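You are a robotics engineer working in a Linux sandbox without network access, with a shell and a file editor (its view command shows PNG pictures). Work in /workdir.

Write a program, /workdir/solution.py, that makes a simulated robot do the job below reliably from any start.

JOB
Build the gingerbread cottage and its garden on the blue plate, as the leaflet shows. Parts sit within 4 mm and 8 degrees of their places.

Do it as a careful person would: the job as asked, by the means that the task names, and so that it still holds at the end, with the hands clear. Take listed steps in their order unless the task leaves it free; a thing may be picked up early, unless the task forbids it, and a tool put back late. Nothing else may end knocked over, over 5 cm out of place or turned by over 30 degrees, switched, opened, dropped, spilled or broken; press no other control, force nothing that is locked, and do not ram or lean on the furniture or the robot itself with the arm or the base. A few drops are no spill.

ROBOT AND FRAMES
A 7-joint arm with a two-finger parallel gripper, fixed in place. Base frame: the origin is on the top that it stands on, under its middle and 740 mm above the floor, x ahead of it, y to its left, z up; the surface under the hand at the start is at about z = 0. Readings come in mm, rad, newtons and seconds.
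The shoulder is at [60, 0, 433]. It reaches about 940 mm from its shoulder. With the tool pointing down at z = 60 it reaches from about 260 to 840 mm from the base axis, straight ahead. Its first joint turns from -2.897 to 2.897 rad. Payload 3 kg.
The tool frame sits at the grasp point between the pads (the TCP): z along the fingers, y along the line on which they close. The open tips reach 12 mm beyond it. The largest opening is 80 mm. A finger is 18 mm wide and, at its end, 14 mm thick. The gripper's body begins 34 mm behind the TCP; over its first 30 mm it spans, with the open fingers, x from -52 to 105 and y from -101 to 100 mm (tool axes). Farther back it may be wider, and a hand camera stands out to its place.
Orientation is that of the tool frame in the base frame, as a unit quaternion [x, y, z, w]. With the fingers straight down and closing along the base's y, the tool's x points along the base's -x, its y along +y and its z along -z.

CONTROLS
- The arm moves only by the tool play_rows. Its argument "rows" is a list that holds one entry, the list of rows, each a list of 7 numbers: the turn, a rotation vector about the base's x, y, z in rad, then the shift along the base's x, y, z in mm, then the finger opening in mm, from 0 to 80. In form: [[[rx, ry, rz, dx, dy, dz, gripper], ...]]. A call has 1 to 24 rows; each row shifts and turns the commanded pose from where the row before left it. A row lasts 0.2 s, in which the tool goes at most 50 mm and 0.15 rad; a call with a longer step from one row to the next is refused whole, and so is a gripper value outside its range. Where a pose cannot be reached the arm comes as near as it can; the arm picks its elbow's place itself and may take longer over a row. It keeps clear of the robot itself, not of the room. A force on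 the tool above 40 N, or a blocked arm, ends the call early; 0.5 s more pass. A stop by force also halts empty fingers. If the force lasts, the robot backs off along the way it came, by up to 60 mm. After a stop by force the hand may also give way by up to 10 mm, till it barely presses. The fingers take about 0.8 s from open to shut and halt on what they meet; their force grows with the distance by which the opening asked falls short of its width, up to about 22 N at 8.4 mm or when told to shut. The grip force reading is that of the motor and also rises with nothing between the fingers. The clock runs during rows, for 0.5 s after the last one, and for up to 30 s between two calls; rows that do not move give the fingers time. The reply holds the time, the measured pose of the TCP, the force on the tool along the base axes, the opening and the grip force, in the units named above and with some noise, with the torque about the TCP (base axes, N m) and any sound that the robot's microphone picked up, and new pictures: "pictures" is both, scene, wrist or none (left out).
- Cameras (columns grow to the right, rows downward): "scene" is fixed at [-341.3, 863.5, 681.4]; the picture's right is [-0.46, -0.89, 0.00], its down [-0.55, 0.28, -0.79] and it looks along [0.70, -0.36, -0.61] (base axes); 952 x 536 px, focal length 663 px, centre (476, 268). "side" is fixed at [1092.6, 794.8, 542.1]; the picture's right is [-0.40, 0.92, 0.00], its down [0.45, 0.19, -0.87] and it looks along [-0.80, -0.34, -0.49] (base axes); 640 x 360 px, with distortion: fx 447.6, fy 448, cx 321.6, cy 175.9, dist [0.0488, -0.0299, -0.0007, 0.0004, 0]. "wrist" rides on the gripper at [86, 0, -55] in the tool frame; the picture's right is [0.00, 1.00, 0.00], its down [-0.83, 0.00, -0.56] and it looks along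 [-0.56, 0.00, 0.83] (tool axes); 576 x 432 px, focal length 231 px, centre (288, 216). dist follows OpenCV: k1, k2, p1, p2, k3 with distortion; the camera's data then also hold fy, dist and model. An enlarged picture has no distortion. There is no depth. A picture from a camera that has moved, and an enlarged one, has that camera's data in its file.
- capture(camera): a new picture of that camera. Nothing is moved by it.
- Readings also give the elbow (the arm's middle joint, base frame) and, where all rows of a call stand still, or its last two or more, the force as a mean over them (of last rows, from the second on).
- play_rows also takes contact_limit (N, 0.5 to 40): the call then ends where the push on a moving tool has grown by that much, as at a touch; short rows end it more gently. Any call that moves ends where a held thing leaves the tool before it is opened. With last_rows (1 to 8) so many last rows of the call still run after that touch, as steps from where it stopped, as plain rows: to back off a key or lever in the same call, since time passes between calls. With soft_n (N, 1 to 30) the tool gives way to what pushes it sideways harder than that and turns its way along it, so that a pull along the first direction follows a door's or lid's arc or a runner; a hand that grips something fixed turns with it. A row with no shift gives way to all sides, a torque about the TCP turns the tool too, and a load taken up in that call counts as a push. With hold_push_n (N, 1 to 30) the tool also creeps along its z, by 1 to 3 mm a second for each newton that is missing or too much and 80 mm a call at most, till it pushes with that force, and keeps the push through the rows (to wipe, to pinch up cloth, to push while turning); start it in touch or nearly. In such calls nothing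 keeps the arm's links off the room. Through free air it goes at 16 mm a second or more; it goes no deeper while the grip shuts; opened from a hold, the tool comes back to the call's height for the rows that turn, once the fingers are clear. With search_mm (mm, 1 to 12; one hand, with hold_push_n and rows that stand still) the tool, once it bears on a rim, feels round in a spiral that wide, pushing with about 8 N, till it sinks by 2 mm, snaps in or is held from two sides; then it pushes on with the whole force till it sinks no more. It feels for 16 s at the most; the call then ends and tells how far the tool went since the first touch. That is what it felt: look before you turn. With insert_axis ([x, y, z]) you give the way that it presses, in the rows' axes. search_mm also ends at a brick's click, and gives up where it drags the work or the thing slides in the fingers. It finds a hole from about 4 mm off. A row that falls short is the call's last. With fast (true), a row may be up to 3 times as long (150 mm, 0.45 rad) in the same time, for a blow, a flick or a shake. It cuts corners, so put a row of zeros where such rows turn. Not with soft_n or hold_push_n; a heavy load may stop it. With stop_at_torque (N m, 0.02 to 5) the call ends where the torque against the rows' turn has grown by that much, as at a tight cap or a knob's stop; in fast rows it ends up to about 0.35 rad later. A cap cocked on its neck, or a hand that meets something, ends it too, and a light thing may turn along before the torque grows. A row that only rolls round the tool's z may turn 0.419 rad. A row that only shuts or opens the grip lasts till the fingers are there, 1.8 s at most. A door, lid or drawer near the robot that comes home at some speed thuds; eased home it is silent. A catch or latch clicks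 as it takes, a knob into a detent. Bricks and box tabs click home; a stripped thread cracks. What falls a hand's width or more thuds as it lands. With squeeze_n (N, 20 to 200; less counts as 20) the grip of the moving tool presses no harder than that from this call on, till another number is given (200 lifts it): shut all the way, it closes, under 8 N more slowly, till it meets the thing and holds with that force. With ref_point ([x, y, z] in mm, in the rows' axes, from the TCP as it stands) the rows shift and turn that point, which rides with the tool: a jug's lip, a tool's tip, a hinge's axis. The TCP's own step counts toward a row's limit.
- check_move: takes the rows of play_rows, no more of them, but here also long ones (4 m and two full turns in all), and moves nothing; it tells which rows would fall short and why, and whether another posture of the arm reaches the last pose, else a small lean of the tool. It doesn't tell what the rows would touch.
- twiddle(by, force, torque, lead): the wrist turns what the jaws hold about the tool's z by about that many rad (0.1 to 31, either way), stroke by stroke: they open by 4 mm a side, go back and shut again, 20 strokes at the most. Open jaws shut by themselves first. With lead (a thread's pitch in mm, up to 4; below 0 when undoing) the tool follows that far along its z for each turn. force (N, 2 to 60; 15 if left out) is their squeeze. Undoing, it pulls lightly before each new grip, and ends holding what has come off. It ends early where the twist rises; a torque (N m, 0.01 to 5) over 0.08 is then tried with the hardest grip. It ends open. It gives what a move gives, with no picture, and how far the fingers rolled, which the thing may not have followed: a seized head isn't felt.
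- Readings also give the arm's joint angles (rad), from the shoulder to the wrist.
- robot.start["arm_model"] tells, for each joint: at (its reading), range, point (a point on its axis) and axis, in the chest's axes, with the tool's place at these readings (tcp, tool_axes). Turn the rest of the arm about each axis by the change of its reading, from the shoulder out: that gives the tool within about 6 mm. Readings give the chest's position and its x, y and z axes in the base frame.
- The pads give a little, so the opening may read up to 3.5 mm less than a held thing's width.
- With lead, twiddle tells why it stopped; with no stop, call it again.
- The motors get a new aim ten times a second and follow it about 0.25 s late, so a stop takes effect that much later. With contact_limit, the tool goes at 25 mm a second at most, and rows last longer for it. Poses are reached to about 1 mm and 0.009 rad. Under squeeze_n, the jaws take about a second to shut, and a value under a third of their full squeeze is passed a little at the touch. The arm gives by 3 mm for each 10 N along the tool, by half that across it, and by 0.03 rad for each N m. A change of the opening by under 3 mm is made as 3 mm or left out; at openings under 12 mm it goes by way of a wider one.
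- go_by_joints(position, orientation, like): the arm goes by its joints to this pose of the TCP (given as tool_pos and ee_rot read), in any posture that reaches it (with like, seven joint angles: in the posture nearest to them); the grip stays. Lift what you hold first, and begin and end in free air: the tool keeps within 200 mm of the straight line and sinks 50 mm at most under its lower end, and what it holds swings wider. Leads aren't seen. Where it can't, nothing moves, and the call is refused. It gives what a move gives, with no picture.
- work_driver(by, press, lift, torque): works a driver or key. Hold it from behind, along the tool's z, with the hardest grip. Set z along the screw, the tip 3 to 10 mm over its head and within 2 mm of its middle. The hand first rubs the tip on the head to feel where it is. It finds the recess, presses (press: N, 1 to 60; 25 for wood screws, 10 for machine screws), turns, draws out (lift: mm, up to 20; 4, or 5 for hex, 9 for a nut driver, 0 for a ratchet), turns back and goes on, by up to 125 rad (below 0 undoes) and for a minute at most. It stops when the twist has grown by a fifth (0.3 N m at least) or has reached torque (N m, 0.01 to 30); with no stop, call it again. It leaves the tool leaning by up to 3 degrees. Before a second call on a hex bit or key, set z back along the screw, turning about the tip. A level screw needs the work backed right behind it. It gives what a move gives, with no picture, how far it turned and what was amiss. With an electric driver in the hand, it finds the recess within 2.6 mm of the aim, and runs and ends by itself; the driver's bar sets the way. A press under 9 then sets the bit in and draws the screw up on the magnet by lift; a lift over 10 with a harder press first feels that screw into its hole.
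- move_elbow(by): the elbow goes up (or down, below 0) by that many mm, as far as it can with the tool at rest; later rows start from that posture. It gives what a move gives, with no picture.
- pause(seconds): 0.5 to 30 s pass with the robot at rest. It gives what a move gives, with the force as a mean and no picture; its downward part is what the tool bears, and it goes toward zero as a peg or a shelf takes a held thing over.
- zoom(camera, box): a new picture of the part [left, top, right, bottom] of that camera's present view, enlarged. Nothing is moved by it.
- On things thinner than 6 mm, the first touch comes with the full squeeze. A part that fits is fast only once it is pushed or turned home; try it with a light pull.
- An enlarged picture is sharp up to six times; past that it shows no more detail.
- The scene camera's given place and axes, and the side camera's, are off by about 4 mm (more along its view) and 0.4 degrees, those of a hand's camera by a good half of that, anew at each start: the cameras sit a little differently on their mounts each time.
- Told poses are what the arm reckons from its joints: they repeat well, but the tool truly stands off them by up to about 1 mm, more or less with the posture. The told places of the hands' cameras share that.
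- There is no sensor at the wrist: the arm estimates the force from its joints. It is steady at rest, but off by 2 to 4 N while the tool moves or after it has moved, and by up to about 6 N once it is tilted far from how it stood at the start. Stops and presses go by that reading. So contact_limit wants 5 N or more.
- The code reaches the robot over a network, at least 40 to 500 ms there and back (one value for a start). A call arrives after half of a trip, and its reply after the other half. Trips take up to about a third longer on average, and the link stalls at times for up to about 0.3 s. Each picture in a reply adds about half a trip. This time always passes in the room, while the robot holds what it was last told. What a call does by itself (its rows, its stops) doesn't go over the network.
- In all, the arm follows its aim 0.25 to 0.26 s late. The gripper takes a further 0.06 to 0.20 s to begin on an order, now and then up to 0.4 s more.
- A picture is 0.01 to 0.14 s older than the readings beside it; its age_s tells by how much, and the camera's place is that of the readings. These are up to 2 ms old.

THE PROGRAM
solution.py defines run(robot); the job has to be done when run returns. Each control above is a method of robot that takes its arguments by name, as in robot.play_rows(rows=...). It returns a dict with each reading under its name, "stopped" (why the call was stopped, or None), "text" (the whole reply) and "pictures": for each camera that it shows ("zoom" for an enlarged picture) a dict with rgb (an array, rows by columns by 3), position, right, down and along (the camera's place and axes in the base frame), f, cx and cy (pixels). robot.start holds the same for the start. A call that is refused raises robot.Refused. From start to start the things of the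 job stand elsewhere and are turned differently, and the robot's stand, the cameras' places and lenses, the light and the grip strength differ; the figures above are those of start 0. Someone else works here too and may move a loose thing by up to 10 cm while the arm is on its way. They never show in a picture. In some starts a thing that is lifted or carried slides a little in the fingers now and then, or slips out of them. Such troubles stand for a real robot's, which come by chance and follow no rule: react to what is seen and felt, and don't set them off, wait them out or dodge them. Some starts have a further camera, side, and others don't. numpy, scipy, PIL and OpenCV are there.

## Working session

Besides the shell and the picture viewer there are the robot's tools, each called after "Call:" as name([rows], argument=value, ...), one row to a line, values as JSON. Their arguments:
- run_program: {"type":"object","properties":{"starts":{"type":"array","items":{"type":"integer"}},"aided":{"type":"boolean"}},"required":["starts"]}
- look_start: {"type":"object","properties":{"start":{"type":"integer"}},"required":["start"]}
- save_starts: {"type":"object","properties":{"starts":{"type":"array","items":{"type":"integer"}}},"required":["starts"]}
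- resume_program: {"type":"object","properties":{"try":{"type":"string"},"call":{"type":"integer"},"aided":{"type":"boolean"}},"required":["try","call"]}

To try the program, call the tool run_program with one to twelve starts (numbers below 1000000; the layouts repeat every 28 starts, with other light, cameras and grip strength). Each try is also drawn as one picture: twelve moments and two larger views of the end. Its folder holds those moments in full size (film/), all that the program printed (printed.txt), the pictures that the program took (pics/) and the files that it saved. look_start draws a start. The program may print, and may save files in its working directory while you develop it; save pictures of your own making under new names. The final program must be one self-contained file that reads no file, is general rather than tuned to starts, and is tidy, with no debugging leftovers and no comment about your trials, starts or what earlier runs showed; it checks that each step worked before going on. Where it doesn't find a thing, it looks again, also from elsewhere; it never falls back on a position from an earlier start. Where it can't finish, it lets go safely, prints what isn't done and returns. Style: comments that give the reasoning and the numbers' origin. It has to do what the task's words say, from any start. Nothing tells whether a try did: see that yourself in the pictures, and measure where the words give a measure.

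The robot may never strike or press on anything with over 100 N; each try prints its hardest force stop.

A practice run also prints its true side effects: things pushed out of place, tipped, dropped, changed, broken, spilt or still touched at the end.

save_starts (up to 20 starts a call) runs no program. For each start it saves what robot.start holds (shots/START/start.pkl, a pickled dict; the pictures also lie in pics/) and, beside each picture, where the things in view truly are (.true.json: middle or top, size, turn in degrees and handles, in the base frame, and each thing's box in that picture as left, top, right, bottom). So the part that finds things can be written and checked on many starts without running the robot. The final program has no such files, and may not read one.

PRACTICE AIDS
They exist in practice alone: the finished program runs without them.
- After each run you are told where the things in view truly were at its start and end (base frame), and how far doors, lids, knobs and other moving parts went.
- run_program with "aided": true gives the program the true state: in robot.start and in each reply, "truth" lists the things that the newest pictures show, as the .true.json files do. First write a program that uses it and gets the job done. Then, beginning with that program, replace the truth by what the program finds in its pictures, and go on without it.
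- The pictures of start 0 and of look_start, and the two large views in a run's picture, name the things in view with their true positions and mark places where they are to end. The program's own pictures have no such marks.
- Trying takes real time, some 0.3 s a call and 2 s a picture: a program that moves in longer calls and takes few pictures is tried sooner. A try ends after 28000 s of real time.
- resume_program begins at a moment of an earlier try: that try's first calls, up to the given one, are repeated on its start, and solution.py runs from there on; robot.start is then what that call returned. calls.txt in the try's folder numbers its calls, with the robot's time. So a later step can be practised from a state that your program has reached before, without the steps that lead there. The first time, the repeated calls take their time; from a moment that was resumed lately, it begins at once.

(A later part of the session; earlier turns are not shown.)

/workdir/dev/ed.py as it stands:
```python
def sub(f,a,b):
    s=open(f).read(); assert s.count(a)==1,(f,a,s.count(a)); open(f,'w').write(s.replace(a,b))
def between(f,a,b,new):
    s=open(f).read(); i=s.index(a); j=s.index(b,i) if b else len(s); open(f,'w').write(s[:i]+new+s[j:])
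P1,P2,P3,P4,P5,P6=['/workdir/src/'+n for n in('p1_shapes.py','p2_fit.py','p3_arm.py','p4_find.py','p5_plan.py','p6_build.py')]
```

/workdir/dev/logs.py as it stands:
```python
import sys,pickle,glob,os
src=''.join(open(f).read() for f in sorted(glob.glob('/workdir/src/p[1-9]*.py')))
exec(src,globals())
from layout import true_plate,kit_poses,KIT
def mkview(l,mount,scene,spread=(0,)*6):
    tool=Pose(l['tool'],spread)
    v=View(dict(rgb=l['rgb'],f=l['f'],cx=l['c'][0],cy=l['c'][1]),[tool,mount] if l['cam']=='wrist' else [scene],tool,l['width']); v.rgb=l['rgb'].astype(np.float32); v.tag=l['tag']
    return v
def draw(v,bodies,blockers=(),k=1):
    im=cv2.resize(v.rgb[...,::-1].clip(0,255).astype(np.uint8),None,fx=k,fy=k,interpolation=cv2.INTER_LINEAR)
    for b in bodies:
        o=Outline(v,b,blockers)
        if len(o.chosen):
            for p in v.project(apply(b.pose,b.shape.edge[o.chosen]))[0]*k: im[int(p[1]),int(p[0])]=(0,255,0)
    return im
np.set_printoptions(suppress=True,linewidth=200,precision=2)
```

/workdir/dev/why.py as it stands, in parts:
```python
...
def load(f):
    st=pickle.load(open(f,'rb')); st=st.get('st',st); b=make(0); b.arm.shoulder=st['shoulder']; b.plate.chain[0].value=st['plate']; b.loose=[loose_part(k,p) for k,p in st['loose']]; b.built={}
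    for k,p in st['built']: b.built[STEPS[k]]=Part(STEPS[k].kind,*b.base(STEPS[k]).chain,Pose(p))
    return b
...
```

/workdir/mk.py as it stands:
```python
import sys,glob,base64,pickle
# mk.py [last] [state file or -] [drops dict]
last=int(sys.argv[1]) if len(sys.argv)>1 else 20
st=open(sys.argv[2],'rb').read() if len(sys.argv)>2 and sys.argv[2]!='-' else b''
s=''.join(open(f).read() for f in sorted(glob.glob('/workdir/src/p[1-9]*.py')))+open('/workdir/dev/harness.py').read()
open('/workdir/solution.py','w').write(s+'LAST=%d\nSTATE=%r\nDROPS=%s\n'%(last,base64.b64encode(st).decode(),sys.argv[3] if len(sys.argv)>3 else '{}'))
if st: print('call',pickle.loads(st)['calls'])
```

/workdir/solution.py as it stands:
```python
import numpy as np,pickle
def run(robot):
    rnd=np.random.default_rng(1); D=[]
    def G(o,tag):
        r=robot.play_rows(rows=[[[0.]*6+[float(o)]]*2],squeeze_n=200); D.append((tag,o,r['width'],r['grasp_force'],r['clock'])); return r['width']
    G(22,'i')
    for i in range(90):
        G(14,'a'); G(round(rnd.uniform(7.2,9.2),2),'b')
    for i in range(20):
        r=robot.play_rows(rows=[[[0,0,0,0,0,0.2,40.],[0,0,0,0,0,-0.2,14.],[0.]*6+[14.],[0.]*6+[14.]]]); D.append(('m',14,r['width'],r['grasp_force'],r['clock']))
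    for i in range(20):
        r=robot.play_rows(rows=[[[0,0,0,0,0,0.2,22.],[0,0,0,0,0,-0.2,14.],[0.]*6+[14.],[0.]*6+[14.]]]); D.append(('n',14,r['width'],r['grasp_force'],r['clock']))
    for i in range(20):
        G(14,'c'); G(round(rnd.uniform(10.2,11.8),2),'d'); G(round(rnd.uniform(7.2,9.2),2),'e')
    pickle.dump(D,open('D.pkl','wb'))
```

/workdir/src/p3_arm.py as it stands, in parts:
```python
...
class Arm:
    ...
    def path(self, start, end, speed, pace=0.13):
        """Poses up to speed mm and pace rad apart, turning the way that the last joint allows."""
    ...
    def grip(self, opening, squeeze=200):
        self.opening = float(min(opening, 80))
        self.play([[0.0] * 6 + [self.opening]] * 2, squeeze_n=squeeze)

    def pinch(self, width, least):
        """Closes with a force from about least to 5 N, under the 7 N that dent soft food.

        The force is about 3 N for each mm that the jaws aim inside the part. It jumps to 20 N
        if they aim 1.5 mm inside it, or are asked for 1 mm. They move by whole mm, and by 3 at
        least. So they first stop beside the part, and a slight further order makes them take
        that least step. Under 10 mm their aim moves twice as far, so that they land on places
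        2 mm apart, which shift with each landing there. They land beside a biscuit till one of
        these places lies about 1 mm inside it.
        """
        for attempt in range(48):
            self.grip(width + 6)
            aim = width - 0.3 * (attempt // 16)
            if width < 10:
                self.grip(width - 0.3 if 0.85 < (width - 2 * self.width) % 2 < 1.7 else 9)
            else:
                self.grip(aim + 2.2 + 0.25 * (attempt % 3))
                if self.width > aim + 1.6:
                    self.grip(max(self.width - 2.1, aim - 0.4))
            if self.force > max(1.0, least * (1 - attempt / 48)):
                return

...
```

```bash
cd /workdir && cat > /tmp/e.py <<'EOF'
import sys; sys.path.insert(0,'dev')
from ed import *
sub(P3,'''        2 mm apart, which shift with each landing there. They land beside a biscuit till one of
        these places lies about 1 mm inside it.
''','''        2 mm apart, which shift with each landing there. They land beside a biscuit till one of
        these places lies about 1 mm inside it; the order is varied, or they may stop shifting.
''')
sub(P3,'''            aim = width - 0.3 * (attempt // 16)
            if width < 10:
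                self.grip(width - 0.3 if 0.85 < (width - 2 * self.width) % 2 < 1.7 else 9)
            else:
''','''            if width < 10:
                ready = 0.85 - attempt / 200 < (width - 2 * self.width) % 2 < 1.7
                self.grip(width - 0.3 if ready else (9, 8.7, 9.2)[attempt // 7 % 3])
            else:
                aim = width - 0.3 * (attempt // 16)
''')
EOF
python3 /tmp/e.py; export OMP_NUM_THREADS=1; cat dev/tplan.py | head -40; timeout 500 python3 dev/tplan.py 2>&1 | tail -40
```

```text
from logs import *
from layout import start_truth
import time
from multiprocessing import Pool
class R: pass
def make(s):
    r=R(); r.start=pickle.load(open(f'../shots/{s}/start.pkl','rb')); b=Builder(r); P=start_truth(s); b.arm.reaches=lambda *a:True
    b.plate.chain[0].value=P; b.loose=[loose_part(k,p) for k,p in kit_poses(P)]+[loose_part('rack',P@shift(x,20,-8)) for x in(-235,235)]
    return b
def job(s):
    b=make(s); out=[]
    for n,st in enumerate(STEPS):
        t=time.time()
        try: cost,part,grip,grasp,goal,route=b.choose(st)
        except Trouble as e: out.append((n,'NONE')); part=[p for p in b.loose if p.kind==st.kind][0]; goal=None
        if goal:
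            room=b.room(part); gi=[g is grip for g in GRIPS[st.kind]].index(True)
            gap=min(room.gap(b.base(goal).pose@p@grip.pose,slack(st.kind,grip)) for p in route)
            out.append((n,'g%d%s %.0f/%.0f'%(gi,'' if goal is st else 'REST',room.gap(part.pose@grasp,grip.opening),gap),cost,time.time()-t))
        b.forget(part); b.file(st.kind,b.base(st).pose@st.seat)
    return out
if __name__=='__main__':
    with Pool(2) as p: O=p.map(job,range(28),1)
    from collections import Counter
    for n,st in enumerate(STEPS): print(n,st.kind,dict(Counter(o[n][1] for o in O)),'cost',np.percentile([o[n][2] for o in O if len(o[n])>2],[50,90,100]).round(1),'%.1fs'%max(o[n][-1] for o in O if len(o[n])>2))
multiprocessing.pool.RemoteTraceback: 
"""
Traceback (most recent call last):
  File "/workdir/dev/tplan.py", line 11, in job
    b=make(s); out=[]
  File "/workdir/dev/tplan.py", line 7, in make
    r=R(); r.start=pickle.load(open(f'../shots/{s}/start.pkl','rb')); b=Builder(r); P=start_truth(s); b.arm.reaches=lambda *a:True
                               ~~~~^^^^^^^^^^^^^^^^^^^^^^^^^^^^^^^^
FileNotFoundError: [Errno 2] No such file or directory: '../shots/1/start.pkl'
"""

The above exception was the direct cause of the following exception:

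Traceback (most recent call last):
  File "/workdir/dev/tplan.py", line 23, in <module>
    with Pool(2) as p: O=p.map(job,range(28),1)
                         ~~~~~^^^^^^^^^^^^^^^^^
FileNotFoundError: [Errno 2] No such file or directory: '../shots/1/start.pkl'
```

```bash
cd /workdir/dev && export OMP_NUM_THREADS=1; timeout 560 python3 tplan.py 2>&1 | tail -40; cd ..; python3 mk.py
```

```text
0 gable {'g0 8/8': 28} cost [0. 0. 0.] 0.3s
1 gable {'g0 8/8': 28} cost [0.  0.  0.1] 0.7s
2 wall {'g0 8/4': 28} cost [0.9 0.9 1. ] 0.2s
3 wall {'g0 8/4': 28} cost [1.  1.1 1.1] 0.2s
4 roof panel {'g0 8/8': 27, 'g3 3/8': 1} cost [2.1 2.2 4.9] 0.3s
5 roof panel {'g0 8/4': 28} cost [2.4 2.4 2.9] 0.2s
6 ridge {'g0 8/2': 28} cost [3. 3. 3.] 0.1s
7 gumdrop {'g0 5/7': 28} cost [0.1 0.1 0.1] 0.7s
8 gumdrop {'g0 5/7': 28} cost [0.1 0.1 0.1] 0.7s
9 gumdrop {'g0 5/7': 28} cost [0.1 0.1 0.1] 0.7s
10 chimney {'g0 8/7': 27, 'g2 8/5': 1} cost [0.1 0.3 2.6] 0.4s
11 door {'g0 8/3': 28} cost [5.7 6.  6.2] 0.2s
12 tree {'g2 8/8': 15, 'g0 8/7': 13} cost [0.7 0.8 0.9] 0.3s
13 tree {'g0 8/7': 28} cost [0.  0.  0.1] 0.3s
14 post {'g0 8/7': 28} cost [0.7 0.8 0.9] 2.3s
15 post {'g0 8/4': 28} cost [1.6 1.8 2.1] 1.9s
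16 post {'g0 8/4': 27, 'g1 8/6': 1} cost [2.8 3.8 4.9] 2.0s
17 post {'g1 8/8': 15, 'g0 8/5': 11, 'g1 5/8': 1, 'g1 6/8': 1} cost [5.3 6.4 8.6] 2.3s
18 stem {'g0 5/8': 28} cost [3. 3. 3.] 1.4s
19 cap {'g2 5/8': 28} cost [2.4 2.6 3.1] 1.4s
```

Call:
run_program(starts=[39,32,41,44,47,52], aided=true)

```text
start 39: the program ran to its end; ended at 1144 s after 842 calls; force stops 0; side effects: none; picture: runs/052_start39/film.png
truly, at the start (base frame, mm): cottage plate middle [332.0, 445.0, 28.0], turned 179.0 degrees; gingerbread gable middle [566.0, 397.0, 67.0], turned 179.0 degrees; gingerbread gable middle [566.0, 347.0, 67.0], turned 179.0 degrees; gingerbread wall middle [567.0, 497.0, 46.0], turned 179.0 degrees; gingerbread wall middle [567.0, 447.0, 46.0], turned 179.0 degrees; gingerbread roof panel middle [96.0, 403.0, 42.0], turned 179.0 degrees; gingerbread roof panel middle [96.0, 353.0, 42.0], turned 179.0 degrees; wafer ridge middle [334.0, 605.0, 23.0], turned -91.0 degrees; orange gumdrop middle [163.0, 582.0, 17.0], turned 179.0 degrees; orange gumdrop middle [108.0, 583.0, 17.0], turned 179.0 degrees; orange gumdrop middle [53.0, 583.0, 17.0], turned 179.0 degrees; biscuit door middle [97.0, 503.0, 39.0], turned 179.0 degrees; biscuit tree middle [131.0, 452.0, 53.0], turned 179.0 degrees; biscuit tree middle [63.0, 453.0, 53.0], turned 179.0 degrees; fudge chimney middle [-29.0, 364.0, 71.0], turned 179.0 degrees; peppermint post middle [673.0, 576.0, 28.0], turned 179.0 degrees
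truly, at the end (base frame, mm): cottage plate middle [332.0, 445.0, 28.0], turned 179.0 degrees; gingerbread gable middle [332.0, 472.0, 70.0], turned 179.0 degrees; gingerbread gable middle [331.0, 386.0, 70.0], turned 179.0 degrees; gingerbread wall middle [288.0, 430.0, 49.0], turned -91.0 degrees; gingerbread wall middle [376.0, 429.0, 49.0], turned 89.0 degrees; gingerbread roof panel middle [291.0, 429.0, 103.0], turned 89.0 degrees; gingerbread roof panel middle [373.0, 428.0, 103.0], turned 89.0 degrees; wafer ridge middle [331.0, 429.0, 127.0], turned 179.0 degrees; orange gumdrop middle [332.0, 464.0, 141.0], turned 178.0 degrees; orange gumdrop middle [331.0, 429.0, 141.0], turned 178.0 degrees; orange gumdrop middle [331.0, 393.0, 141.0], turned 179.0 degrees; biscuit door middle [333.0, 487.0, 42.0], turned 179.0 degrees; biscuit tree middle [431.0, 404.0, 56.0], turned 179.0 degrees; biscuit tree middle [231.0, 396.0, 56.0], turned 179.0 degrees; fudge chimney middle [301.0, 353.0, 79.0], turned 180.0 degrees; peppermint post middle [258.0, 539.0, 36.0], turned 158.0 degrees
built 20

start 32: the program ran to its end; ended at 1402 s after 1016 calls; force stops 0; side effects: none; picture: runs/052_start32/film.png
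truly, at the start (base frame, mm): cottage plate middle [315.0, 458.0, 28.0], turned 179.0 degrees; gingerbread gable middle [549.0, 408.0, 67.0], turned 179.0 degrees; gingerbread gable middle [548.0, 358.0, 67.0], turned 179.0 degrees; gingerbread wall middle [552.0, 508.0, 46.0], turned 179.0 degrees; gingerbread wall middle [550.0, 458.0, 46.0], turned 179.0 degrees; gingerbread roof panel middle [80.0, 418.0, 42.0], turned 179.0 degrees; gingerbread roof panel middle [78.0, 368.0, 42.0], turned 179.0 degrees; wafer ridge middle [319.0, 618.0, 23.0], turned -91.0 degrees; orange gumdrop middle [148.0, 596.0, 17.0], turned 179.0 degrees; orange gumdrop middle [93.0, 597.0, 17.0], turned 179.0 degrees; orange gumdrop middle [38.0, 599.0, 17.0], turned 179.0 degrees; biscuit door middle [82.0, 518.0, 39.0], turned 179.0 degrees; biscuit tree middle [115.0, 467.0, 53.0], turned 179.0 degrees; biscuit tree middle [47.0, 468.0, 53.0], turned 179.0 degrees; fudge chimney middle [-46.0, 380.0, 71.0], turned 179.0 degrees; peppermint post middle [658.0, 586.0, 28.0], turned 179.0 degrees
truly, at the end (base frame, mm): cottage plate middle [316.0, 458.0, 28.0], turned 179.0 degrees; gingerbread gable middle [317.0, 484.0, 70.0], turned 179.0 degrees; gingerbread gable middle [315.0, 399.0, 70.0], turned 179.0 degrees; gingerbread wall middle [272.0, 442.0, 49.0], turned 89.0 degrees; gingerbread wall middle [360.0, 440.0, 49.0], turned 89.0 degrees; gingerbread roof panel middle [275.0, 442.0, 103.0], turned 89.0 degrees; gingerbread roof panel middle [356.0, 440.0, 103.0], turned 89.0 degrees; wafer ridge middle [316.0, 440.0, 127.0], turned -1.0 degrees; orange gumdrop middle [317.0, 476.0, 141.0], turned 177.0 degrees; orange gumdrop middle [315.0, 403.0, 141.0], turned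 177.0 degrees; orange gumdrop middle [316.0, 440.0, 141.0], turned 178.0 degrees; biscuit door middle [317.0, 499.0, 42.0], turned 179.0 degrees; biscuit tree middle [415.0, 416.0, 56.0], turned 179.0 degrees; biscuit tree middle [215.0, 410.0, 56.0], turned 179.0 degrees; fudge chimney middle [284.0, 366.0, 79.0], turned 179.0 degrees; peppermint post middle [243.0, 553.0, 36.0], turned 157.0 degrees
T 0 it did not go in; T 1 it did not go in; T 6 it is not where it was; T 15 it did not go in; built 20

start 41: the program ran to its end; ended at 1008 s after 798 calls; force stops 0; side effects: none; picture: runs/052_start41/film.png
truly, at the start (base frame, mm): cottage plate middle [303.0, 449.0, 28.0], turned -180.0 degrees; gingerbread gable middle [539.0, 405.0, 67.0], turned -180.0 degrees; gingerbread gable middle [539.0, 355.0, 67.0], turned -180.0 degrees; gingerbread wall middle [538.0, 505.0, 46.0], turned -180.0 degrees; gingerbread wall middle [538.0, 455.0, 46.0], turned -180.0 degrees; gingerbread roof panel middle [69.0, 404.0, 42.0], turned -180.0 degrees; gingerbread roof panel middle [69.0, 354.0, 42.0], turned -180.0 degrees; wafer ridge middle [303.0, 609.0, 23.0], turned -90.0 degrees; orange gumdrop middle [133.0, 584.0, 17.0], turned -180.0 degrees; orange gumdrop middle [78.0, 584.0, 17.0], turned -180.0 degrees; orange gumdrop middle [23.0, 584.0, 17.0], turned -180.0 degrees; biscuit door middle [68.0, 504.0, 39.0], turned -180.0 degrees; biscuit tree middle [102.0, 454.0, 53.0], turned -180.0 degrees; biscuit tree middle [34.0, 454.0, 53.0], turned -180.0 degrees; fudge chimney middle [-56.0, 363.0, 71.0], turned -180.0 degrees; peppermint post middle [643.0, 585.0, 28.0], turned -180.0 degrees
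truly, at the end (base frame, mm): cottage plate middle [303.0, 449.0, 28.0], turned -180.0 degrees; gingerbread gable middle [303.0, 477.0, 70.0], turned -180.0 degrees; gingerbread gable middle [303.0, 390.0, 70.0], turned -180.0 degrees; gingerbread wall middle [260.0, 434.0, 49.0], turned 90.0 degrees; gingerbread wall middle [348.0, 434.0, 49.0], turned 90.0 degrees; gingerbread roof panel middle [262.0, 433.0, 103.0], turned 90.0 degrees; gingerbread roof panel middle [344.0, 433.0, 103.0], turned 90.0 degrees; wafer ridge middle [304.0, 434.0, 127.0], turned -180.0 degrees; orange gumdrop middle [304.0, 470.0, 141.0], turned -179.0 degrees; orange gumdrop middle [304.0, 399.0, 141.0], turned -180.0 degrees; orange gumdrop middle [304.0, 434.0, 141.0], turned -179.0 degrees; biscuit door middle [304.0, 491.0, 42.0], turned -180.0 degrees; biscuit tree middle [403.0, 410.0, 56.0], turned -180.0 degrees; biscuit tree middle [204.0, 400.0, 56.0], turned -180.0 degrees; fudge chimney middle [274.0, 358.0, 79.0], turned -180.0 degrees; peppermint post middle [228.0, 542.0, 36.0], turned 170.0 degrees
built 20

start 44: the program ran to its end; ended at 1012 s after 865 calls; force stops 0; side effects: none; picture: runs/052_start44/film.png
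truly, at the start (base frame, mm): cottage plate middle [306.0, 456.0, 28.0], turned -180.0 degrees; gingerbread gable middle [541.0, 412.0, 67.0], turned -180.0 degrees; gingerbread gable middle [541.0, 362.0, 67.0], turned -180.0 degrees; gingerbread wall middle [540.0, 512.0, 46.0], turned -180.0 degrees; gingerbread wall middle [541.0, 462.0, 46.0], turned -180.0 degrees; gingerbread roof panel middle [71.0, 410.0, 42.0], turned -180.0 degrees; gingerbread roof panel middle [71.0, 360.0, 42.0], turned -180.0 degrees; wafer ridge middle [305.0, 616.0, 23.0], turned -90.0 degrees; orange gumdrop middle [135.0, 590.0, 17.0], turned -180.0 degrees; orange gumdrop middle [80.0, 590.0, 17.0], turned -180.0 degrees; orange gumdrop middle [25.0, 590.0, 17.0], turned -180.0 degrees; biscuit door middle [70.0, 510.0, 39.0], turned -180.0 degrees; biscuit tree middle [105.0, 460.0, 53.0], turned -180.0 degrees; biscuit tree middle [37.0, 460.0, 53.0], turned -180.0 degrees; fudge chimney middle [-54.0, 369.0, 71.0], turned -180.0 degrees; peppermint post middle [645.0, 593.0, 28.0], turned -180.0 degrees
truly, at the end (base frame, mm): cottage plate middle [306.0, 456.0, 28.0], turned -180.0 degrees; gingerbread gable middle [306.0, 483.0, 70.0], turned -179.0 degrees; gingerbread gable middle [306.0, 397.0, 70.0], turned -180.0 degrees; gingerbread wall middle [262.0, 440.0, 49.0], turned 90.0 degrees; gingerbread wall middle [349.0, 441.0, 49.0], turned 91.0 degrees; gingerbread roof panel middle [265.0, 440.0, 103.0], turned 90.0 degrees; gingerbread roof panel middle [347.0, 440.0, 103.0], turned 90.0 degrees; wafer ridge middle [306.0, 440.0, 127.0], turned -180.0 degrees; orange gumdrop middle [305.0, 476.0, 141.0], turned 119.0 degrees; orange gumdrop middle [306.0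, 404.0, 141.0], turned -180.0 degrees; orange gumdrop middle [306.0, 440.0, 141.0], turned 162.0 degrees; biscuit door middle [305.0, 498.0, 42.0], turned -180.0 degrees; biscuit tree middle [406.0, 417.0, 56.0], turned 180.0 degrees; biscuit tree middle [205.0, 406.0, 56.0], turned -180.0 degrees; fudge chimney middle [276.0, 364.0, 79.0], turned -180.0 degrees; peppermint post middle [230.0, 549.0, 36.0], turned 170.0 degrees
T 8 it is not where it was; T 9 stopped in row 11: the held ; T 15 it did not go in; T 15 it did not go in; built 20

start 47: the program ran to its end; ended at 1266 s after 829 calls; force stops 0; side effects: none; picture: runs/052_start47/film.png
truly, at the start (base frame, mm): cottage plate middle [283.0, 458.0, 28.0], turned -179.0 degrees; gingerbread gable middle [519.0, 417.0, 67.0], turned -179.0 degrees; gingerbread gable middle [520.0, 367.0, 67.0], turned -179.0 degrees; gingerbread wall middle [517.0, 517.0, 46.0], turned -179.0 degrees; gingerbread wall middle [518.0, 467.0, 46.0], turned -179.0 degrees; gingerbread roof panel middle [49.0, 409.0, 42.0], turned -179.0 degrees; gingerbread roof panel middle [50.0, 359.0, 42.0], turned -179.0 degrees; wafer ridge middle [281.0, 618.0, 23.0], turned -89.0 degrees; orange gumdrop middle [111.0, 590.0, 17.0], turned -179.0 degrees; orange gumdrop middle [56.0, 590.0, 17.0], turned -179.0 degrees; orange gumdrop middle [1.0, 589.0, 17.0], turned -179.0 degrees; biscuit door middle [47.0, 509.0, 39.0], turned -179.0 degrees; biscuit tree middle [82.0, 460.0, 53.0], turned -179.0 degrees; biscuit tree middle [14.0, 459.0, 53.0], turned -179.0 degrees; fudge chimney middle [-75.0, 368.0, 71.0], turned -179.0 degrees; peppermint post middle [621.0, 598.0, 28.0], turned -179.0 degrees
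truly, at the end (base frame, mm): cottage plate middle [283.0, 458.0, 28.0], turned -179.0 degrees; gingerbread gable middle [283.0, 486.0, 70.0], turned -179.0 degrees; gingerbread gable middle [284.0, 399.0, 70.0], turned -179.0 degrees; gingerbread wall middle [240.0, 441.0, 49.0], turned 91.0 degrees; gingerbread wall middle [328.0, 442.0, 49.0], turned 91.0 degrees; gingerbread roof panel middle [243.0, 442.0, 103.0], turned 91.0 degrees; gingerbread roof panel middle [325.0, 442.0, 103.0], turned 91.0 degrees; wafer ridge middle [283.0, 443.0, 127.0], turned -179.0 degrees; orange gumdrop middle [283.0, 479.0, 141.0], turned -178.0 degrees; orange gumdrop middle [283.0, 407.0, 141.0], turned -178.0 degrees; orange gumdrop middle [283.0, 442.0, 141.0], turned -178.0 degrees; biscuit door middle [282.0, 524.0, 28.0], turned -179.0 degrees; biscuit tree middle [184.0, 407.0, 56.0], turned -179.0 degrees; biscuit tree middle [384.0, 420.0, 56.0], turned -179.0 degrees; fudge chimney middle [254.0, 366.0, 79.0], turned -179.0 degrees; peppermint post middle [207.0, 551.0, 36.0], turned 31.0 degrees
T 16 it did not go in; built 20

start 52: the program ran to its end; ended at 1138 s after 796 calls; force stops 0; side effects: none; picture: runs/052_start52/film.png
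truly, at the start (base frame, mm): cottage plate middle [287.0, 452.0, 28.0], turned 179.0 degrees; gingerbread gable middle [522.0, 404.0, 67.0], turned 179.0 degrees; gingerbread gable middle [521.0, 354.0, 67.0], turned 179.0 degrees; gingerbread wall middle [523.0, 504.0, 46.0], turned 179.0 degrees; gingerbread wall middle [523.0, 454.0, 46.0], turned 179.0 degrees; gingerbread roof panel middle [52.0, 409.0, 42.0], turned 179.0 degrees; gingerbread roof panel middle [52.0, 359.0, 42.0], turned 179.0 degrees; wafer ridge middle [289.0, 612.0, 23.0], turned -91.0 degrees; orange gumdrop middle [119.0, 588.0, 17.0], turned 179.0 degrees; orange gumdrop middle [64.0, 589.0, 17.0], turned 179.0 degrees; orange gumdrop middle [9.0, 590.0, 17.0], turned 179.0 degrees; biscuit door middle [53.0, 509.0, 39.0], turned 179.0 degrees; biscuit tree middle [87.0, 459.0, 53.0], turned 179.0 degrees; biscuit tree middle [19.0, 459.0, 53.0], turned 179.0 degrees; fudge chimney middle [-73.0, 370.0, 71.0], turned 179.0 degrees; peppermint post middle [629.0, 583.0, 28.0], turned 179.0 degrees
truly, at the end (base frame, mm): cottage plate middle [287.0, 452.0, 28.0], turned 179.0 degrees; gingerbread gable middle [288.0, 479.0, 70.0], turned 180.0 degrees; gingerbread gable middle [287.0, 392.0, 70.0], turned 180.0 degrees; gingerbread wall middle [243.0, 436.0, 49.0], turned 89.0 degrees; gingerbread wall middle [332.0, 435.0, 49.0], turned 89.0 degrees; gingerbread roof panel middle [246.0, 436.0, 103.0], turned 90.0 degrees; gingerbread roof panel middle [328.0, 436.0, 103.0], turned 90.0 degrees; wafer ridge middle [287.0, 436.0, 127.0], turned 180.0 degrees; orange gumdrop middle [287.0, 437.0, 141.0], turned 180.0 degrees; orange gumdrop middle [287.0, 400.0, 141.0], turned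 -180.0 degrees; orange gumdrop middle [287.0, 472.0, 141.0], turned 179.0 degrees; biscuit door middle [288.0, 493.0, 42.0], turned 179.0 degrees; biscuit tree middle [187.0, 403.0, 56.0], turned 180.0 degrees; biscuit tree middle [387.0, 411.0, 56.0], turned 179.0 degrees; fudge chimney middle [257.0, 360.0, 79.0], turned 180.0 degrees; peppermint post middle [213.0, 546.0, 36.0], turned 22.0 degrees
built 20
```

```bash
cd /workdir; cat dev/lg.sh; grep -n "STEP\|TROUBLE\|review\|STOP\|TEXT" runs/052_start47/log.txt | cut -c1-330 | sed -n 12,60p
```

```text
#!/bin/bash
# lg.sh run from to
sed -n "/$2/,/${3:-END}/p" runs/$1/log.txt | grep -v 'loose 0.[89]\|loose 1.0' | sed 's/plate \[[^]]*\] //; s/{[^}]*} //; s/ force \[.*//; s/  */ /g; s/stopped in row/row/; s/; the commanded.*//' | cut -c1-${4:-130}
135:438  652 STEP 10 chimney real 741 [ 1.4  0.4 -0.3  2.3  0.2  0.5 -0.6]
147:469  702 STEP 11 door real 800 [ 1.4  0.2 -0.3  2.7  0.2  0.3 -0.7]
160:505  750 STEP 12 tree real 864 [ 1.4  1.2 -0.3  1.2 -0.   1.6 -0.3]
172:550  818 STEP 13 tree real 934 [ 1.6  0.4 -0.2  2.6  0.4  0.2  0.9]
184:596  892 STEP 14 post real 1002 [ 0.9  0.5 -0.   2.3  0.   0.4 -2.3]
196:624  935 STEP 15 post real 1051 [ 0.9  0.9  0.2  1.7  0.1  0.8 -2.4]
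208:653  983 STEP 16 post real 1108 [ 0.8  0.9  0.3  1.6 -0.3  0.9 -2.8]
216:674 1027 STOP play_rows stopped in row 6: touch [-0.9, -0.7, -1.5] [252.2, 551.4, 61.4] 10.1 20.2
219:677 1027 TROUBLE post it did not go in [ 29.6 -94.   44.8]
226:711 1071  review dropped {} unbuilt [] rac 0.93 0/0 roo 0.97 1/0 roo 0.93 1/0 rid 0.94 1/0 chi 0.86 1/0 tre 0.90 1/1 tre 0.91 1/0
228:711 1071 STEP 17 post real 1211 [ 0.6  0.1  0.6  2.5 -0.1  0.6  1. ]
241:741 1124 STEP 18 stem real 1275 [ 0.7  0.9  0.6  1.8 -0.6  1.  -2.7]
253:783 1187 STEP 19 cap real 1345 [ 1.2  0.8  0.3  1.9 -0.8  1.1 -0.3]
265:828 1259  review dropped {} unbuilt [] rac 0.92 0/0 roo 0.97 0/0 roo 0.92 0/0 rid 0.96 0/0 chi 0.89 0/0 tre 0.89 0/0 tre 0.91 0/0
```

View /workdir/runs/052_start47/film.png

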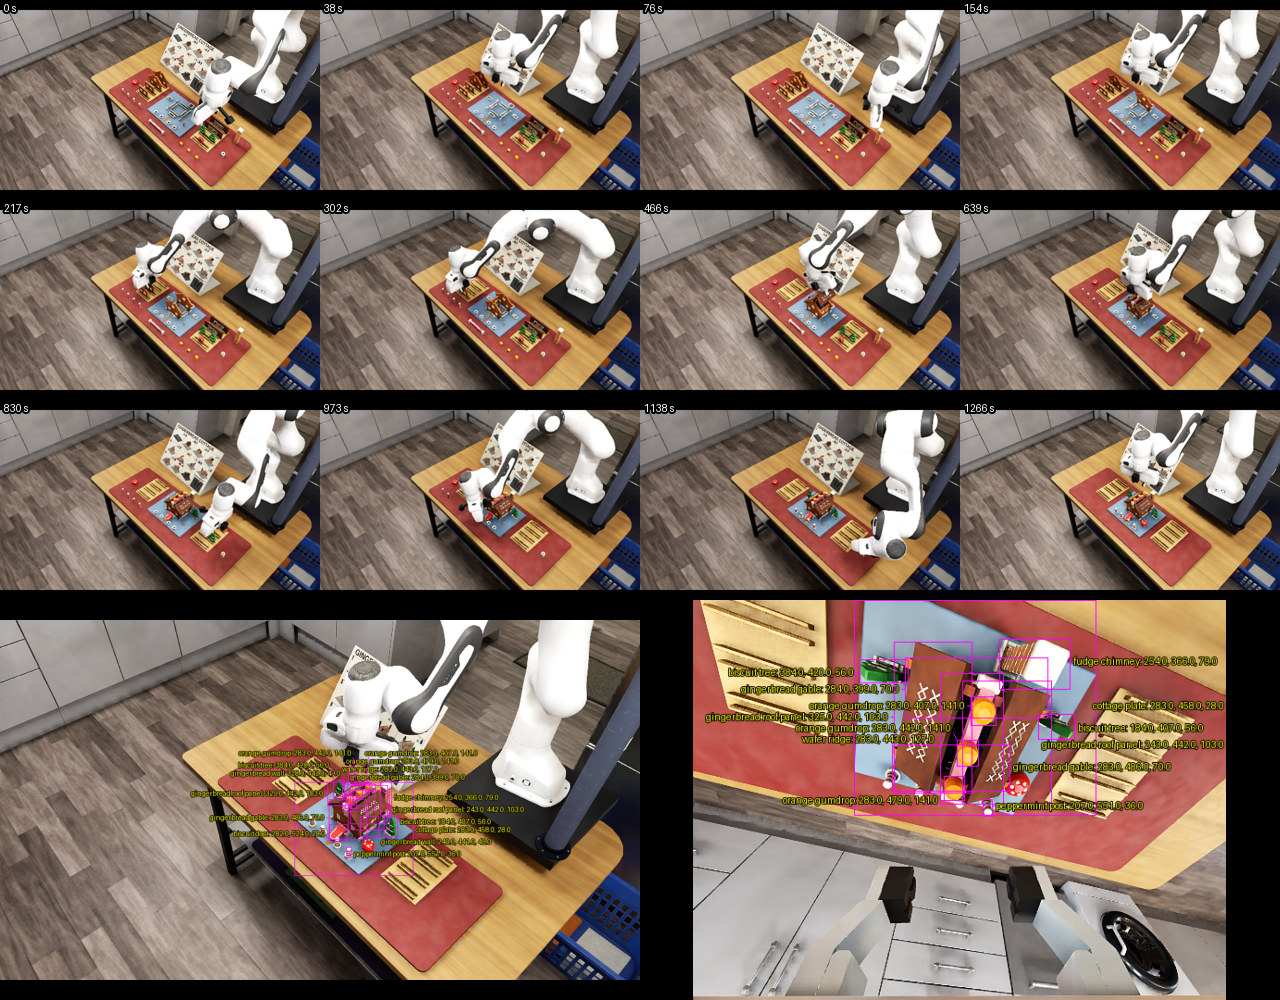

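```bash
cd /workdir && sed -n 147,160p runs/052_start47/log.txt | cut -c1-260; ls runs/052_start47/v0[45]*door*; cat dev/mont.py; for s in 39 32 41 44 52; do echo $s; sed -n '/STEP 11/,/STEP 12/p' runs/052_start$s/log.txt | grep "held\|built\|move\|grip" | cut -c1-200; done
```

```text
469  702 STEP 11 door real 800 [ 1.4  0.2 -0.3  2.7  0.2  0.3 -0.7]
471  706  plan g0 6.3 seat 0.5s
474  712  loose 0.97 [ 0.2  0.2 -0.1  0.5] ERR [-0. -0.  1.] tilt 0/0
476  714  loose 0.99 [-0.2 -0.   0.  -0.2] ERR [-0. -0.  1.] tilt 0/0
478  717  loose 0.85 [ 0.1 -0.1 -0.   0.2] ERR [-0. -0.  1.] tilt 0/0
481  722  pinch 3 36.5 32.5 29.9/2.0
488  732  held  0.93 0.91 plate [ 0.   0.1 -0.  -0. ] sl [0. 0.] part [-0.4  0.  -0.   0.  -0.1 -0. ] ERR [0. 0. 0.] tilt 0/0 gain 0.5
492  736  held  0.91 0.96 plate [0.  0.3 0.2 0. ] sl [ 0.2 -0.2] part [-0.4  0.  -0.   0.  -0.1 -0. ] ERR [-0.  0. -0.] tilt 0/0 gain -0.0
496  740  held  0.92 nan plate [-0.1  0.3  0.  -0. ] sl [ 0.1 -0.2] part [-0.4  0.  -0.   0.  -0.1 -0. ] ERR [ 0. -0.  0.] tilt 0/0 gain 0.0
497  745  move {'speed': 2.5, 'contact_limit': 10} err [-0.6  1.6 -0.5] [-0.3  0.3  0.2] w 29.9 2.9
500  745  held  0.90 nan plate [-0.1  0.1 -0.  -0. ] sl [-0.1 -0. ] part [-0.4  0.  -0.   0.  -0.1 -0. ] ERR! [-0.  2. 11.] tilt 10/0 gain 0.0
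501  748  grip 38 -> 38.0 0.1 force [-2.5, 0.3, -1.0] [-2.6, 0.0, -1.2] moved [-0.6  0.1  0.1]
505  750  built 0.81 0.56 plate [ 0.   0.3  0.1 -0. ] sl [ 0.2 -0.1] part [-0.1 -0.5 -0.1  0.7 -0.1 -0.5] ERR! [ -1.  25. -14.] tilt 108/1
505  750 STEP 12 tree real 864 [ 1.4  1.2 -0.3  1.2 -0.   1.6 -0.3]
runs/052_start47/v0474_loose_door.jpg
runs/052_start47/v0476_loose_door.jpg
runs/052_start47/v0478_loose_door.jpg
runs/052_start47/v0488_held_door.jpg
runs/052_start47/v0492_held_door.jpg
runs/052_start47/v0496_held_door.jpg
runs/052_start47/v0500_held_door.jpg
runs/052_start47/v0505_built_door.jpg
import sys,cv2,glob,numpy as np
# mont.py dir pattern... -> dev/a.jpg
d=sys.argv[1]; fs=[f for p in sys.argv[2:] for f in sorted(glob.glob(f'{d}/{p}*.jpg'))]
ims=[cv2.imread(f) for f in fs]; W=max(1344,max(i.shape[1] for i in ims)); rows=[]; cur=[]
for f,i in zip(fs,ims):
    cv2.putText(i,f.split('/')[-1],(4,14),0,0.5,(0,255,255),1)
    if sum(c.shape[1] for c in cur)+i.shape[1]>W: rows.append(cur); cur=[]
    cur.append(i)
rows.append(cur)
out=np.vstack([np.pad(np.hstack(r),((0,0),(0,W-sum(c.shape[1] for c in r)),(0,0))) for r in rows])
cv2.imwrite('/workdir/dev/a.jpg',out,[1,88])
39
496  657  held  0.93 0.88 plate [-0.1  0.4  0.  -0. ] sl [0.2 0.1] part [-0.6 -0.   0.1  0.   0.2  0. ] ERR [ 0. -0. -0.] tilt 1/0 gain -0.1
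500  660  held  0.95 0.84 plate [-0.1  0.5 -0.1 -0. ] sl [0.4 0.1] part [-0.6 -0.   0.1  0.   0.2  0. ] ERR [0. 0. 0.] tilt 1/0 gain 0.1
504  664  held  0.89 0.77 plate [ 0.2  0.6  0.1 -0. ] sl [-0.1  0.6] part [-0.6 -0.   0.1  0.   0.2  0. ] ERR [ 0. -0. -0.] tilt 0/0 gain 0.4
505  668  move {'speed': 2.5, 'contact_limit': 10} err [ 1.   0.8 -0.2] [ 0.3 -0.   0. ] w 29.8 2.4
508  668  held  0.95 nan plate [-0.1  0.5 -0.1  0. ] sl [ 0.3 -0.1] part [-0.6 -0.   0.1  0.   0.2  0. ] ERR [ 1. -0. -0.] tilt 0/0 gain 0.0
509  671  grip 38 -> 37.8 0.1 force [-1.9, -0.7, 1.7] [-1.9, -0.7, 1.6] moved [-0.6 -0.1 -0.2]
513  673  built 0.93 0.93 plate [-0.1  0.7 -0.1  0. ] sl [ 0.4 -0.2] part [-0.5 -0.4 -0.1  0.3  0.2 -0.5] ERR [1. 1. 0.] tilt 0/0
32
680  924  held  0.92 0.97 plate [ 2.9 -0.1  1.2 -0.1] sl [ 2.2 -0.2] part [-0.3 -0.  -0.4  0.  -0.1 -0. ] ERR [-0. -1.  0.] tilt 1/0 gain 1.8
684  927  held  0.96 0.96 plate [ 2.9 -0.4  1.1 -0. ] sl [0.9 1.1] part [ 1.2 -0.  -1.4  0.1  0.1 -0.1] ERR [ 0. -0. -1.] tilt 0/0 gain 5.5
688  930  held  0.93 nan plate [ 2.6 -0.7  0.5 -0. ] sl [1.  1.1] part [ 1.2 -0.  -1.4  0.1  0.1 -0.1] ERR [-1. -0. -1.] tilt 0/0 gain 0.2
689  934  move {'speed': 2.5, 'contact_limit': 10} err [-0.5  0.3  0.4] [0.1 0.1 0.1] w 30.0 2.3
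692  934  held  0.89 nan plate [ 0.6 -0.3  0.2 -0.1] sl [0.3 0.2] part [ 1.2 -0.  -1.4  0.1  0.1 -0.1] ERR [ 0. -0. -0.] tilt 1/0 gain -0.0
693  937  grip 38 -> 37.8 0.1 force [0.1, -1.5, 1.9] [0.1, -1.7, 0.6] moved [-0.7  0.4 -0. ]
697  940  built 0.96 0.97 plate [ 2.6 -0.2  0.7 -0. ] sl [1.3 1. ] part [-0.1 -0.3 -0.1 -0.6  0.1  0.3] ERR [-0.  1.  0.] tilt 0/1
41
486  601  held  0.87 1.00 plate [-0.1  0.   0.2  0. ] sl [ 0.1 -0.2] part [ 0.3  0.2 -0.3  0.5 -0.8 -0.2] ERR [ 0. -1. -1.] tilt 0/1 gain 3.1
490  604  held  0.92 0.98 plate [0.1 0.1 0.1 0. ] sl [ 0.1 -0.1] part [ 0.3  0.2 -0.3  0.5 -0.8 -0.2] ERR [-0. -1. -1.] tilt 0/0 gain 0.2
494  607  held  0.82 1.00 plate [0.1 0.2 0.  0. ] sl [ 0.1 -0.2] part [ 0.3  0.2 -0.3  0.5 -0.8 -0.2] ERR [ 0. -0. -0.] tilt 0/0 gain 0.0
495  610  move {'speed': 2.5, 'contact_limit': 10} err [0.5 0.7 0.4] [-0.3 -0.1 -0.1] w 30.0 2.2
498  610  held  0.75 nan plate [-0.1 -0.   0.   0. ] sl [ 0.1 -0.3] part [ 0.3  0.2 -0.3  0.5 -0.8 -0.2] ERR [ 0. -0. -1.] tilt 0/0 gain 0.0
499  613  grip 38 -> 38.0 0.0 force [-2.1, 1.5, -1.3] [-2.0, 1.5, -1.1] moved [-0.6 -0.1 -0.2]
503  614  built 0.89 0.96 plate [-0.  -0.2 -0.1  0. ] sl [0.4 0.4] part [-0.4 -0.4 -0.   0.1  0.2 -0.1] ERR [-0. -1. -0.] tilt 0/0
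44
524  612  held  0.95 0.87 plate [ 0.2 -0.   0.3  0. ] sl [ 0.2 -0.1] part [ 0.1  0.   0.2 -0.   0.1  0. ] ERR [-0.  1. -0.] tilt 0/0 gain 0.4
528  615  held  0.94 0.88 plate [-0.1  0.1  0.3  0. ] sl [ 0.  -0.3] part [ 0.1  0.   0.2 -0.   0.1  0. ] ERR [-0.  0. -0.] tilt 0/0 gain 0.6
532  617  held  0.93 nan plate [-0.   0.2  0.1  0. ] sl [ 0.1 -0.2] part [ 0.1  0.   0.2 -0.   0.1  0. ] ERR [ 0.  0. -0.] tilt 1/0 gain 0.0
533  620  move {'speed': 2.5, 'contact_limit': 10} err [-0.   1.3 -0.3] [ 0.  -0.   0.3] w 30.0 1.6
536  620  held  0.96 nan plate [ 0.2 -0.2  0.1  0. ] sl [0.  0.2] part [ 0.1  0.   0.2 -0.   0.1  0. ] ERR [-0.  1.  0.] tilt 0/0 gain 0.0
537  622  grip 38 -> 38.0 0.0 force [-0.3, -0.1, 0.7] [-0.5, 1.0, -0.5] moved [-0.7  0.2 -0.2]
541  624  built 0.95 0.92 plate [0.2 0.5 0.1 0. ] sl [ 0.7 -0.2] part [-0.3 -0.2 -0.4 -0.2  0.4  1.1] ERR [-1.  2.  1.] tilt 0/1
52
482  673  held  0.94 0.93 plate [-1.8 -0.6  0.   0. ] sl [0.1 0.7] part [-0.4 -0.   0.2  0.   0.2  0. ] ERR [ 0. -1. -3.] tilt 0/0 gain 1.0
486  676  held  0.94 0.91 plate [-1.7 -0.8  0.   0. ] sl [0.3 0.7] part [-0.4  0.   0.2  0.   0.2  0. ] ERR [-0. -0. -3.] tilt 0/0 gain 2.2
490  680  held  0.97 0.92 plate [-1.5 -0.7  0.1 -0.1] sl [-0.   0.6] part [-0.4  0.   0.2  0.   0.2  0. ] ERR [-0. -0. -3.] tilt 1/1 gain 0.6
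491  684  move {'speed': 2.5, 'contact_limit': 10} err [0.6 0.6 0. ] [-0.2  0.1 -0. ] w 30.0 2.0
494  684  held  0.97 0.83 plate [-0.3 -0.1  0.1 -0.1] sl [0.2 1.3] part [-0.4  0.   0.2  0.   0.2  0. ] ERR [-0.  0. -1.] tilt 0/0 gain 0.5
495  688  grip 38 -> 37.9 0.2 force [0.7, -1.8, 2.4] [0.5, -1.9, 1.9] moved [-0.6  0.1 -0.4]
499  690  built 0.93 0.94 plate [-1.8 -0.7 -0.3 -0. ] sl [0.  1.5] part [-0.2 -0.3  0.1 -0.1 -0.5  0.5] ERR [-0. -0. -1.] tilt 0/0
```

```bash
cd /workdir && python3 dev/mont.py runs/052_start47 v0492 v0496 v0500 v0505
```

```text
(no output)
```

View /workdir/dev/a.jpg

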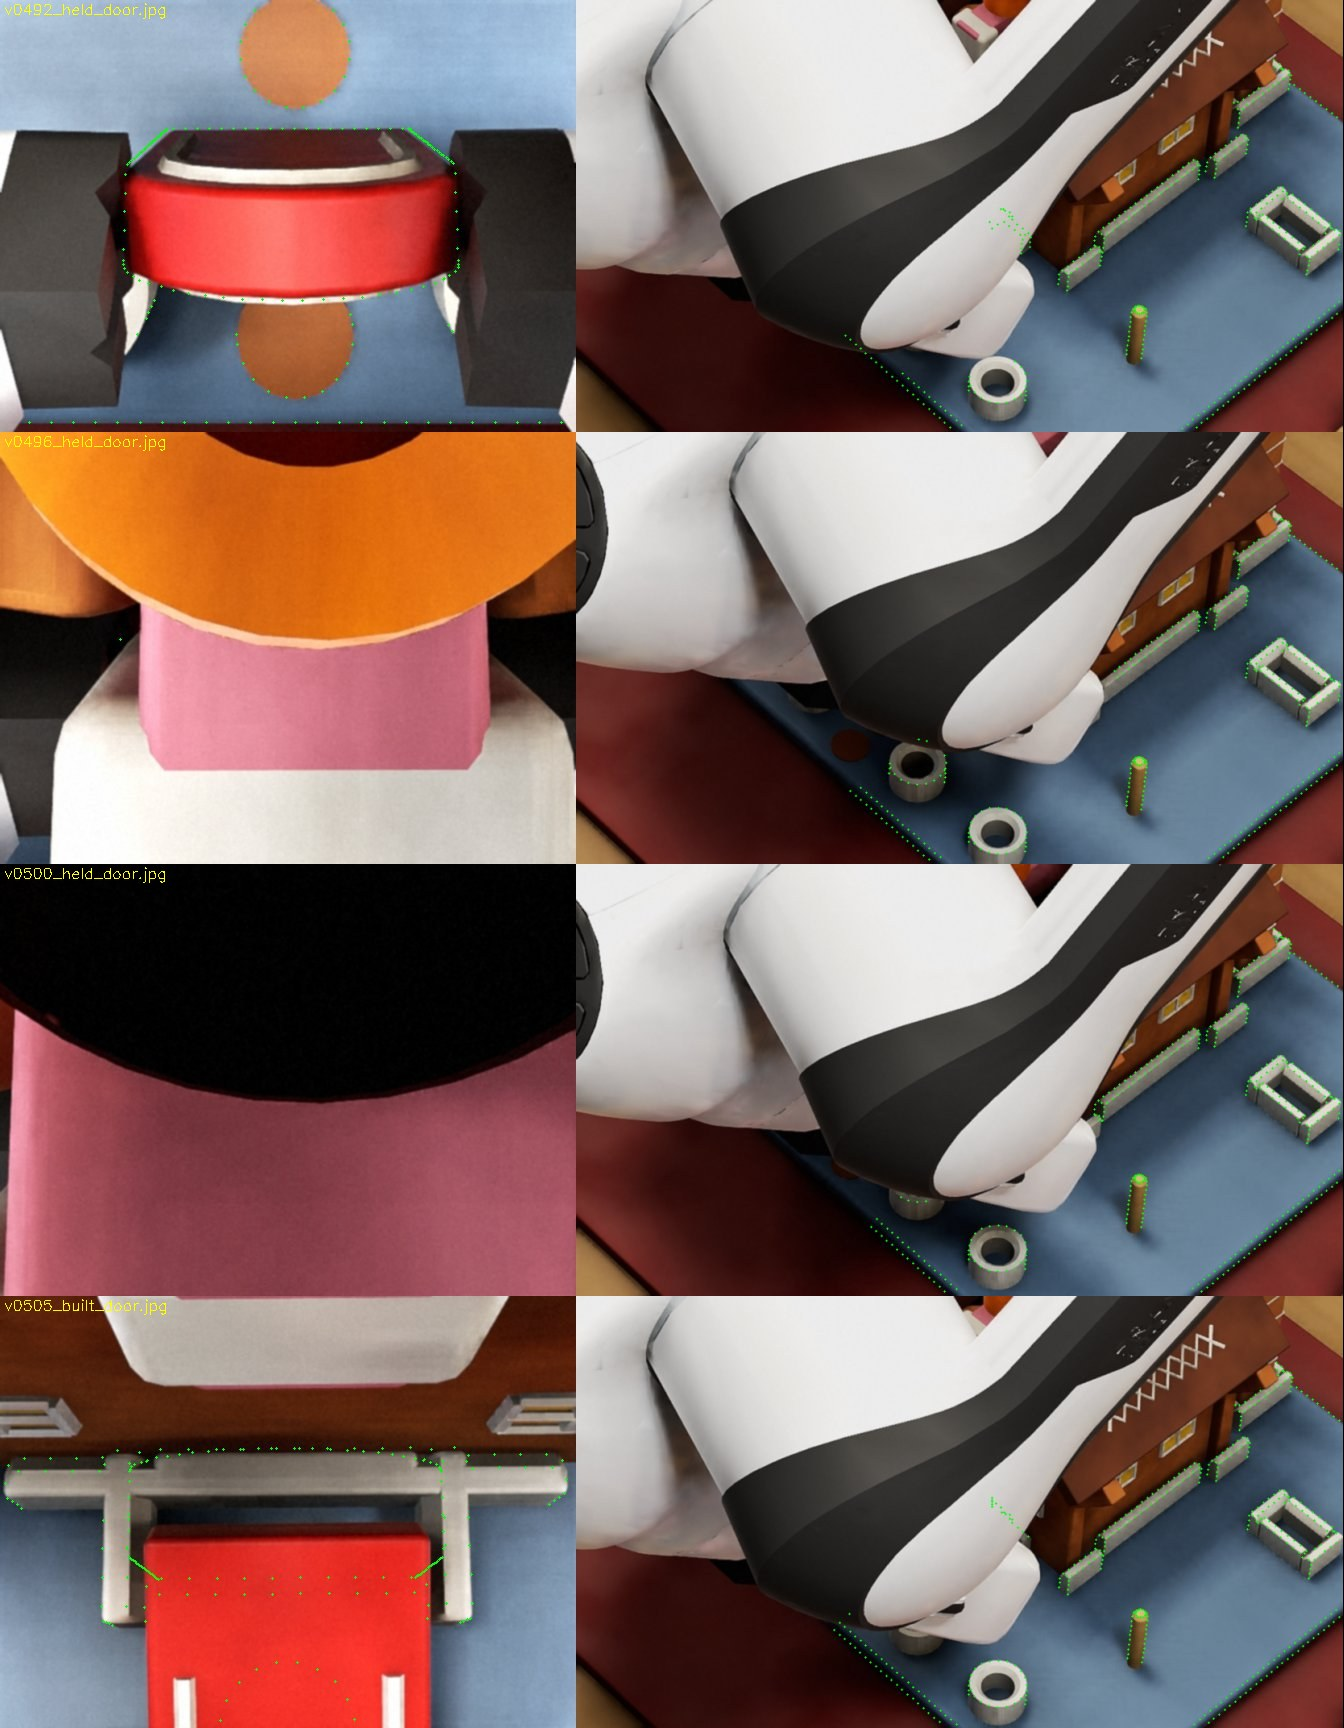

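```bash
cd /workdir && cat dev/logs.py | head -30; python3 - <<'EOF'
import pickle,numpy as np
np.set_printoptions(suppress=True,precision=2,linewidth=200)
for n in (492,496,500,505):
    d=pickle.load(open('runs/052_start47/m%04d.pkl'%n,'rb'))
    T=[t for tr in d['truths'] if tr for t in (tr['things'] if isinstance(tr,dict) else tr) if 'door' in t['name']]
    print(n,d['st']['pose'][:3,3],d['st']['pose'][:3,2],d['st']['plate'][:3,3],T[-1] if T else None)
EOF
```

```text
import sys,pickle,glob,os
src=''.join(open(f).read() for f in sorted(glob.glob('/workdir/src/p[1-9]*.py')))
exec(src,globals())
from layout import true_plate,kit_poses,KIT
def mkview(l,mount,scene,spread=(0,)*6):
    tool=Pose(l['tool'],spread)
    v=View(dict(rgb=l['rgb'],f=l['f'],cx=l['c'][0],cy=l['c'][1]),[tool,mount] if l['cam']=='wrist' else [scene],tool,l['width']); v.rgb=l['rgb'].astype(np.float32); v.tag=l['tag']
    return v
def draw(v,bodies,blockers=(),k=1):
    im=cv2.resize(v.rgb[...,::-1].clip(0,255).astype(np.uint8),None,fx=k,fy=k,interpolation=cv2.INTER_LINEAR)
    for b in bodies:
        o=Outline(v,b,blockers)
        if len(o.chosen):
            for p in v.project(apply(b.pose,b.shape.edge[o.chosen]))[0]*k: im[int(p[1]),int(p[0])]=(0,255,0)
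    return im
np.set_printoptions(suppress=True,linewidth=200,precision=2)
492 [283.1 539.4  75.5] [ 0.01 -0.72 -0.69] [283.19 457.93  16.16] {'name': 'biscuit door', 'centre': [283.0, 534.0, 62.0], 'size': [30.0, 8.0, 51.0], 'yaw': -179.0, 'tilt': 0, 'foot_top_z': [37.0, 88.0]}
496 [282.5 504.1  73. ] [ 0.01 -0.72 -0.69] [283.22 457.71  16.35] {'name': 'biscuit door', 'centre': [283.0, 498.0, 59.0], 'size': [30.0, 8.0, 51.0], 'yaw': -179.0, 'tilt': 0, 'foot_top_z': [34.0, 85.0]}
500 [282.  505.6  55.1] [ 0.01 -0.72 -0.69] [283.29 457.75  16.21] {'name': 'biscuit door', 'centre': [282.0, 502.0, 53.0], 'size': [30.0, 8.0, 51.0], 'yaw': -179.0, 'tilt': 10, 'foot_top_z': [27.0, 78.0]}
505 [282.  537.5  86.8] [ 0.01 -0.72 -0.69] [283.32 457.89  16.13] {'name': 'biscuit door', 'centre': [282.0, 524.0, 28.0], 'size': [30.0, 8.0, 51.0], 'yaw': -179.0, 'tilt': 108, 'foot_top_z': [16.0, 39.0]}
```

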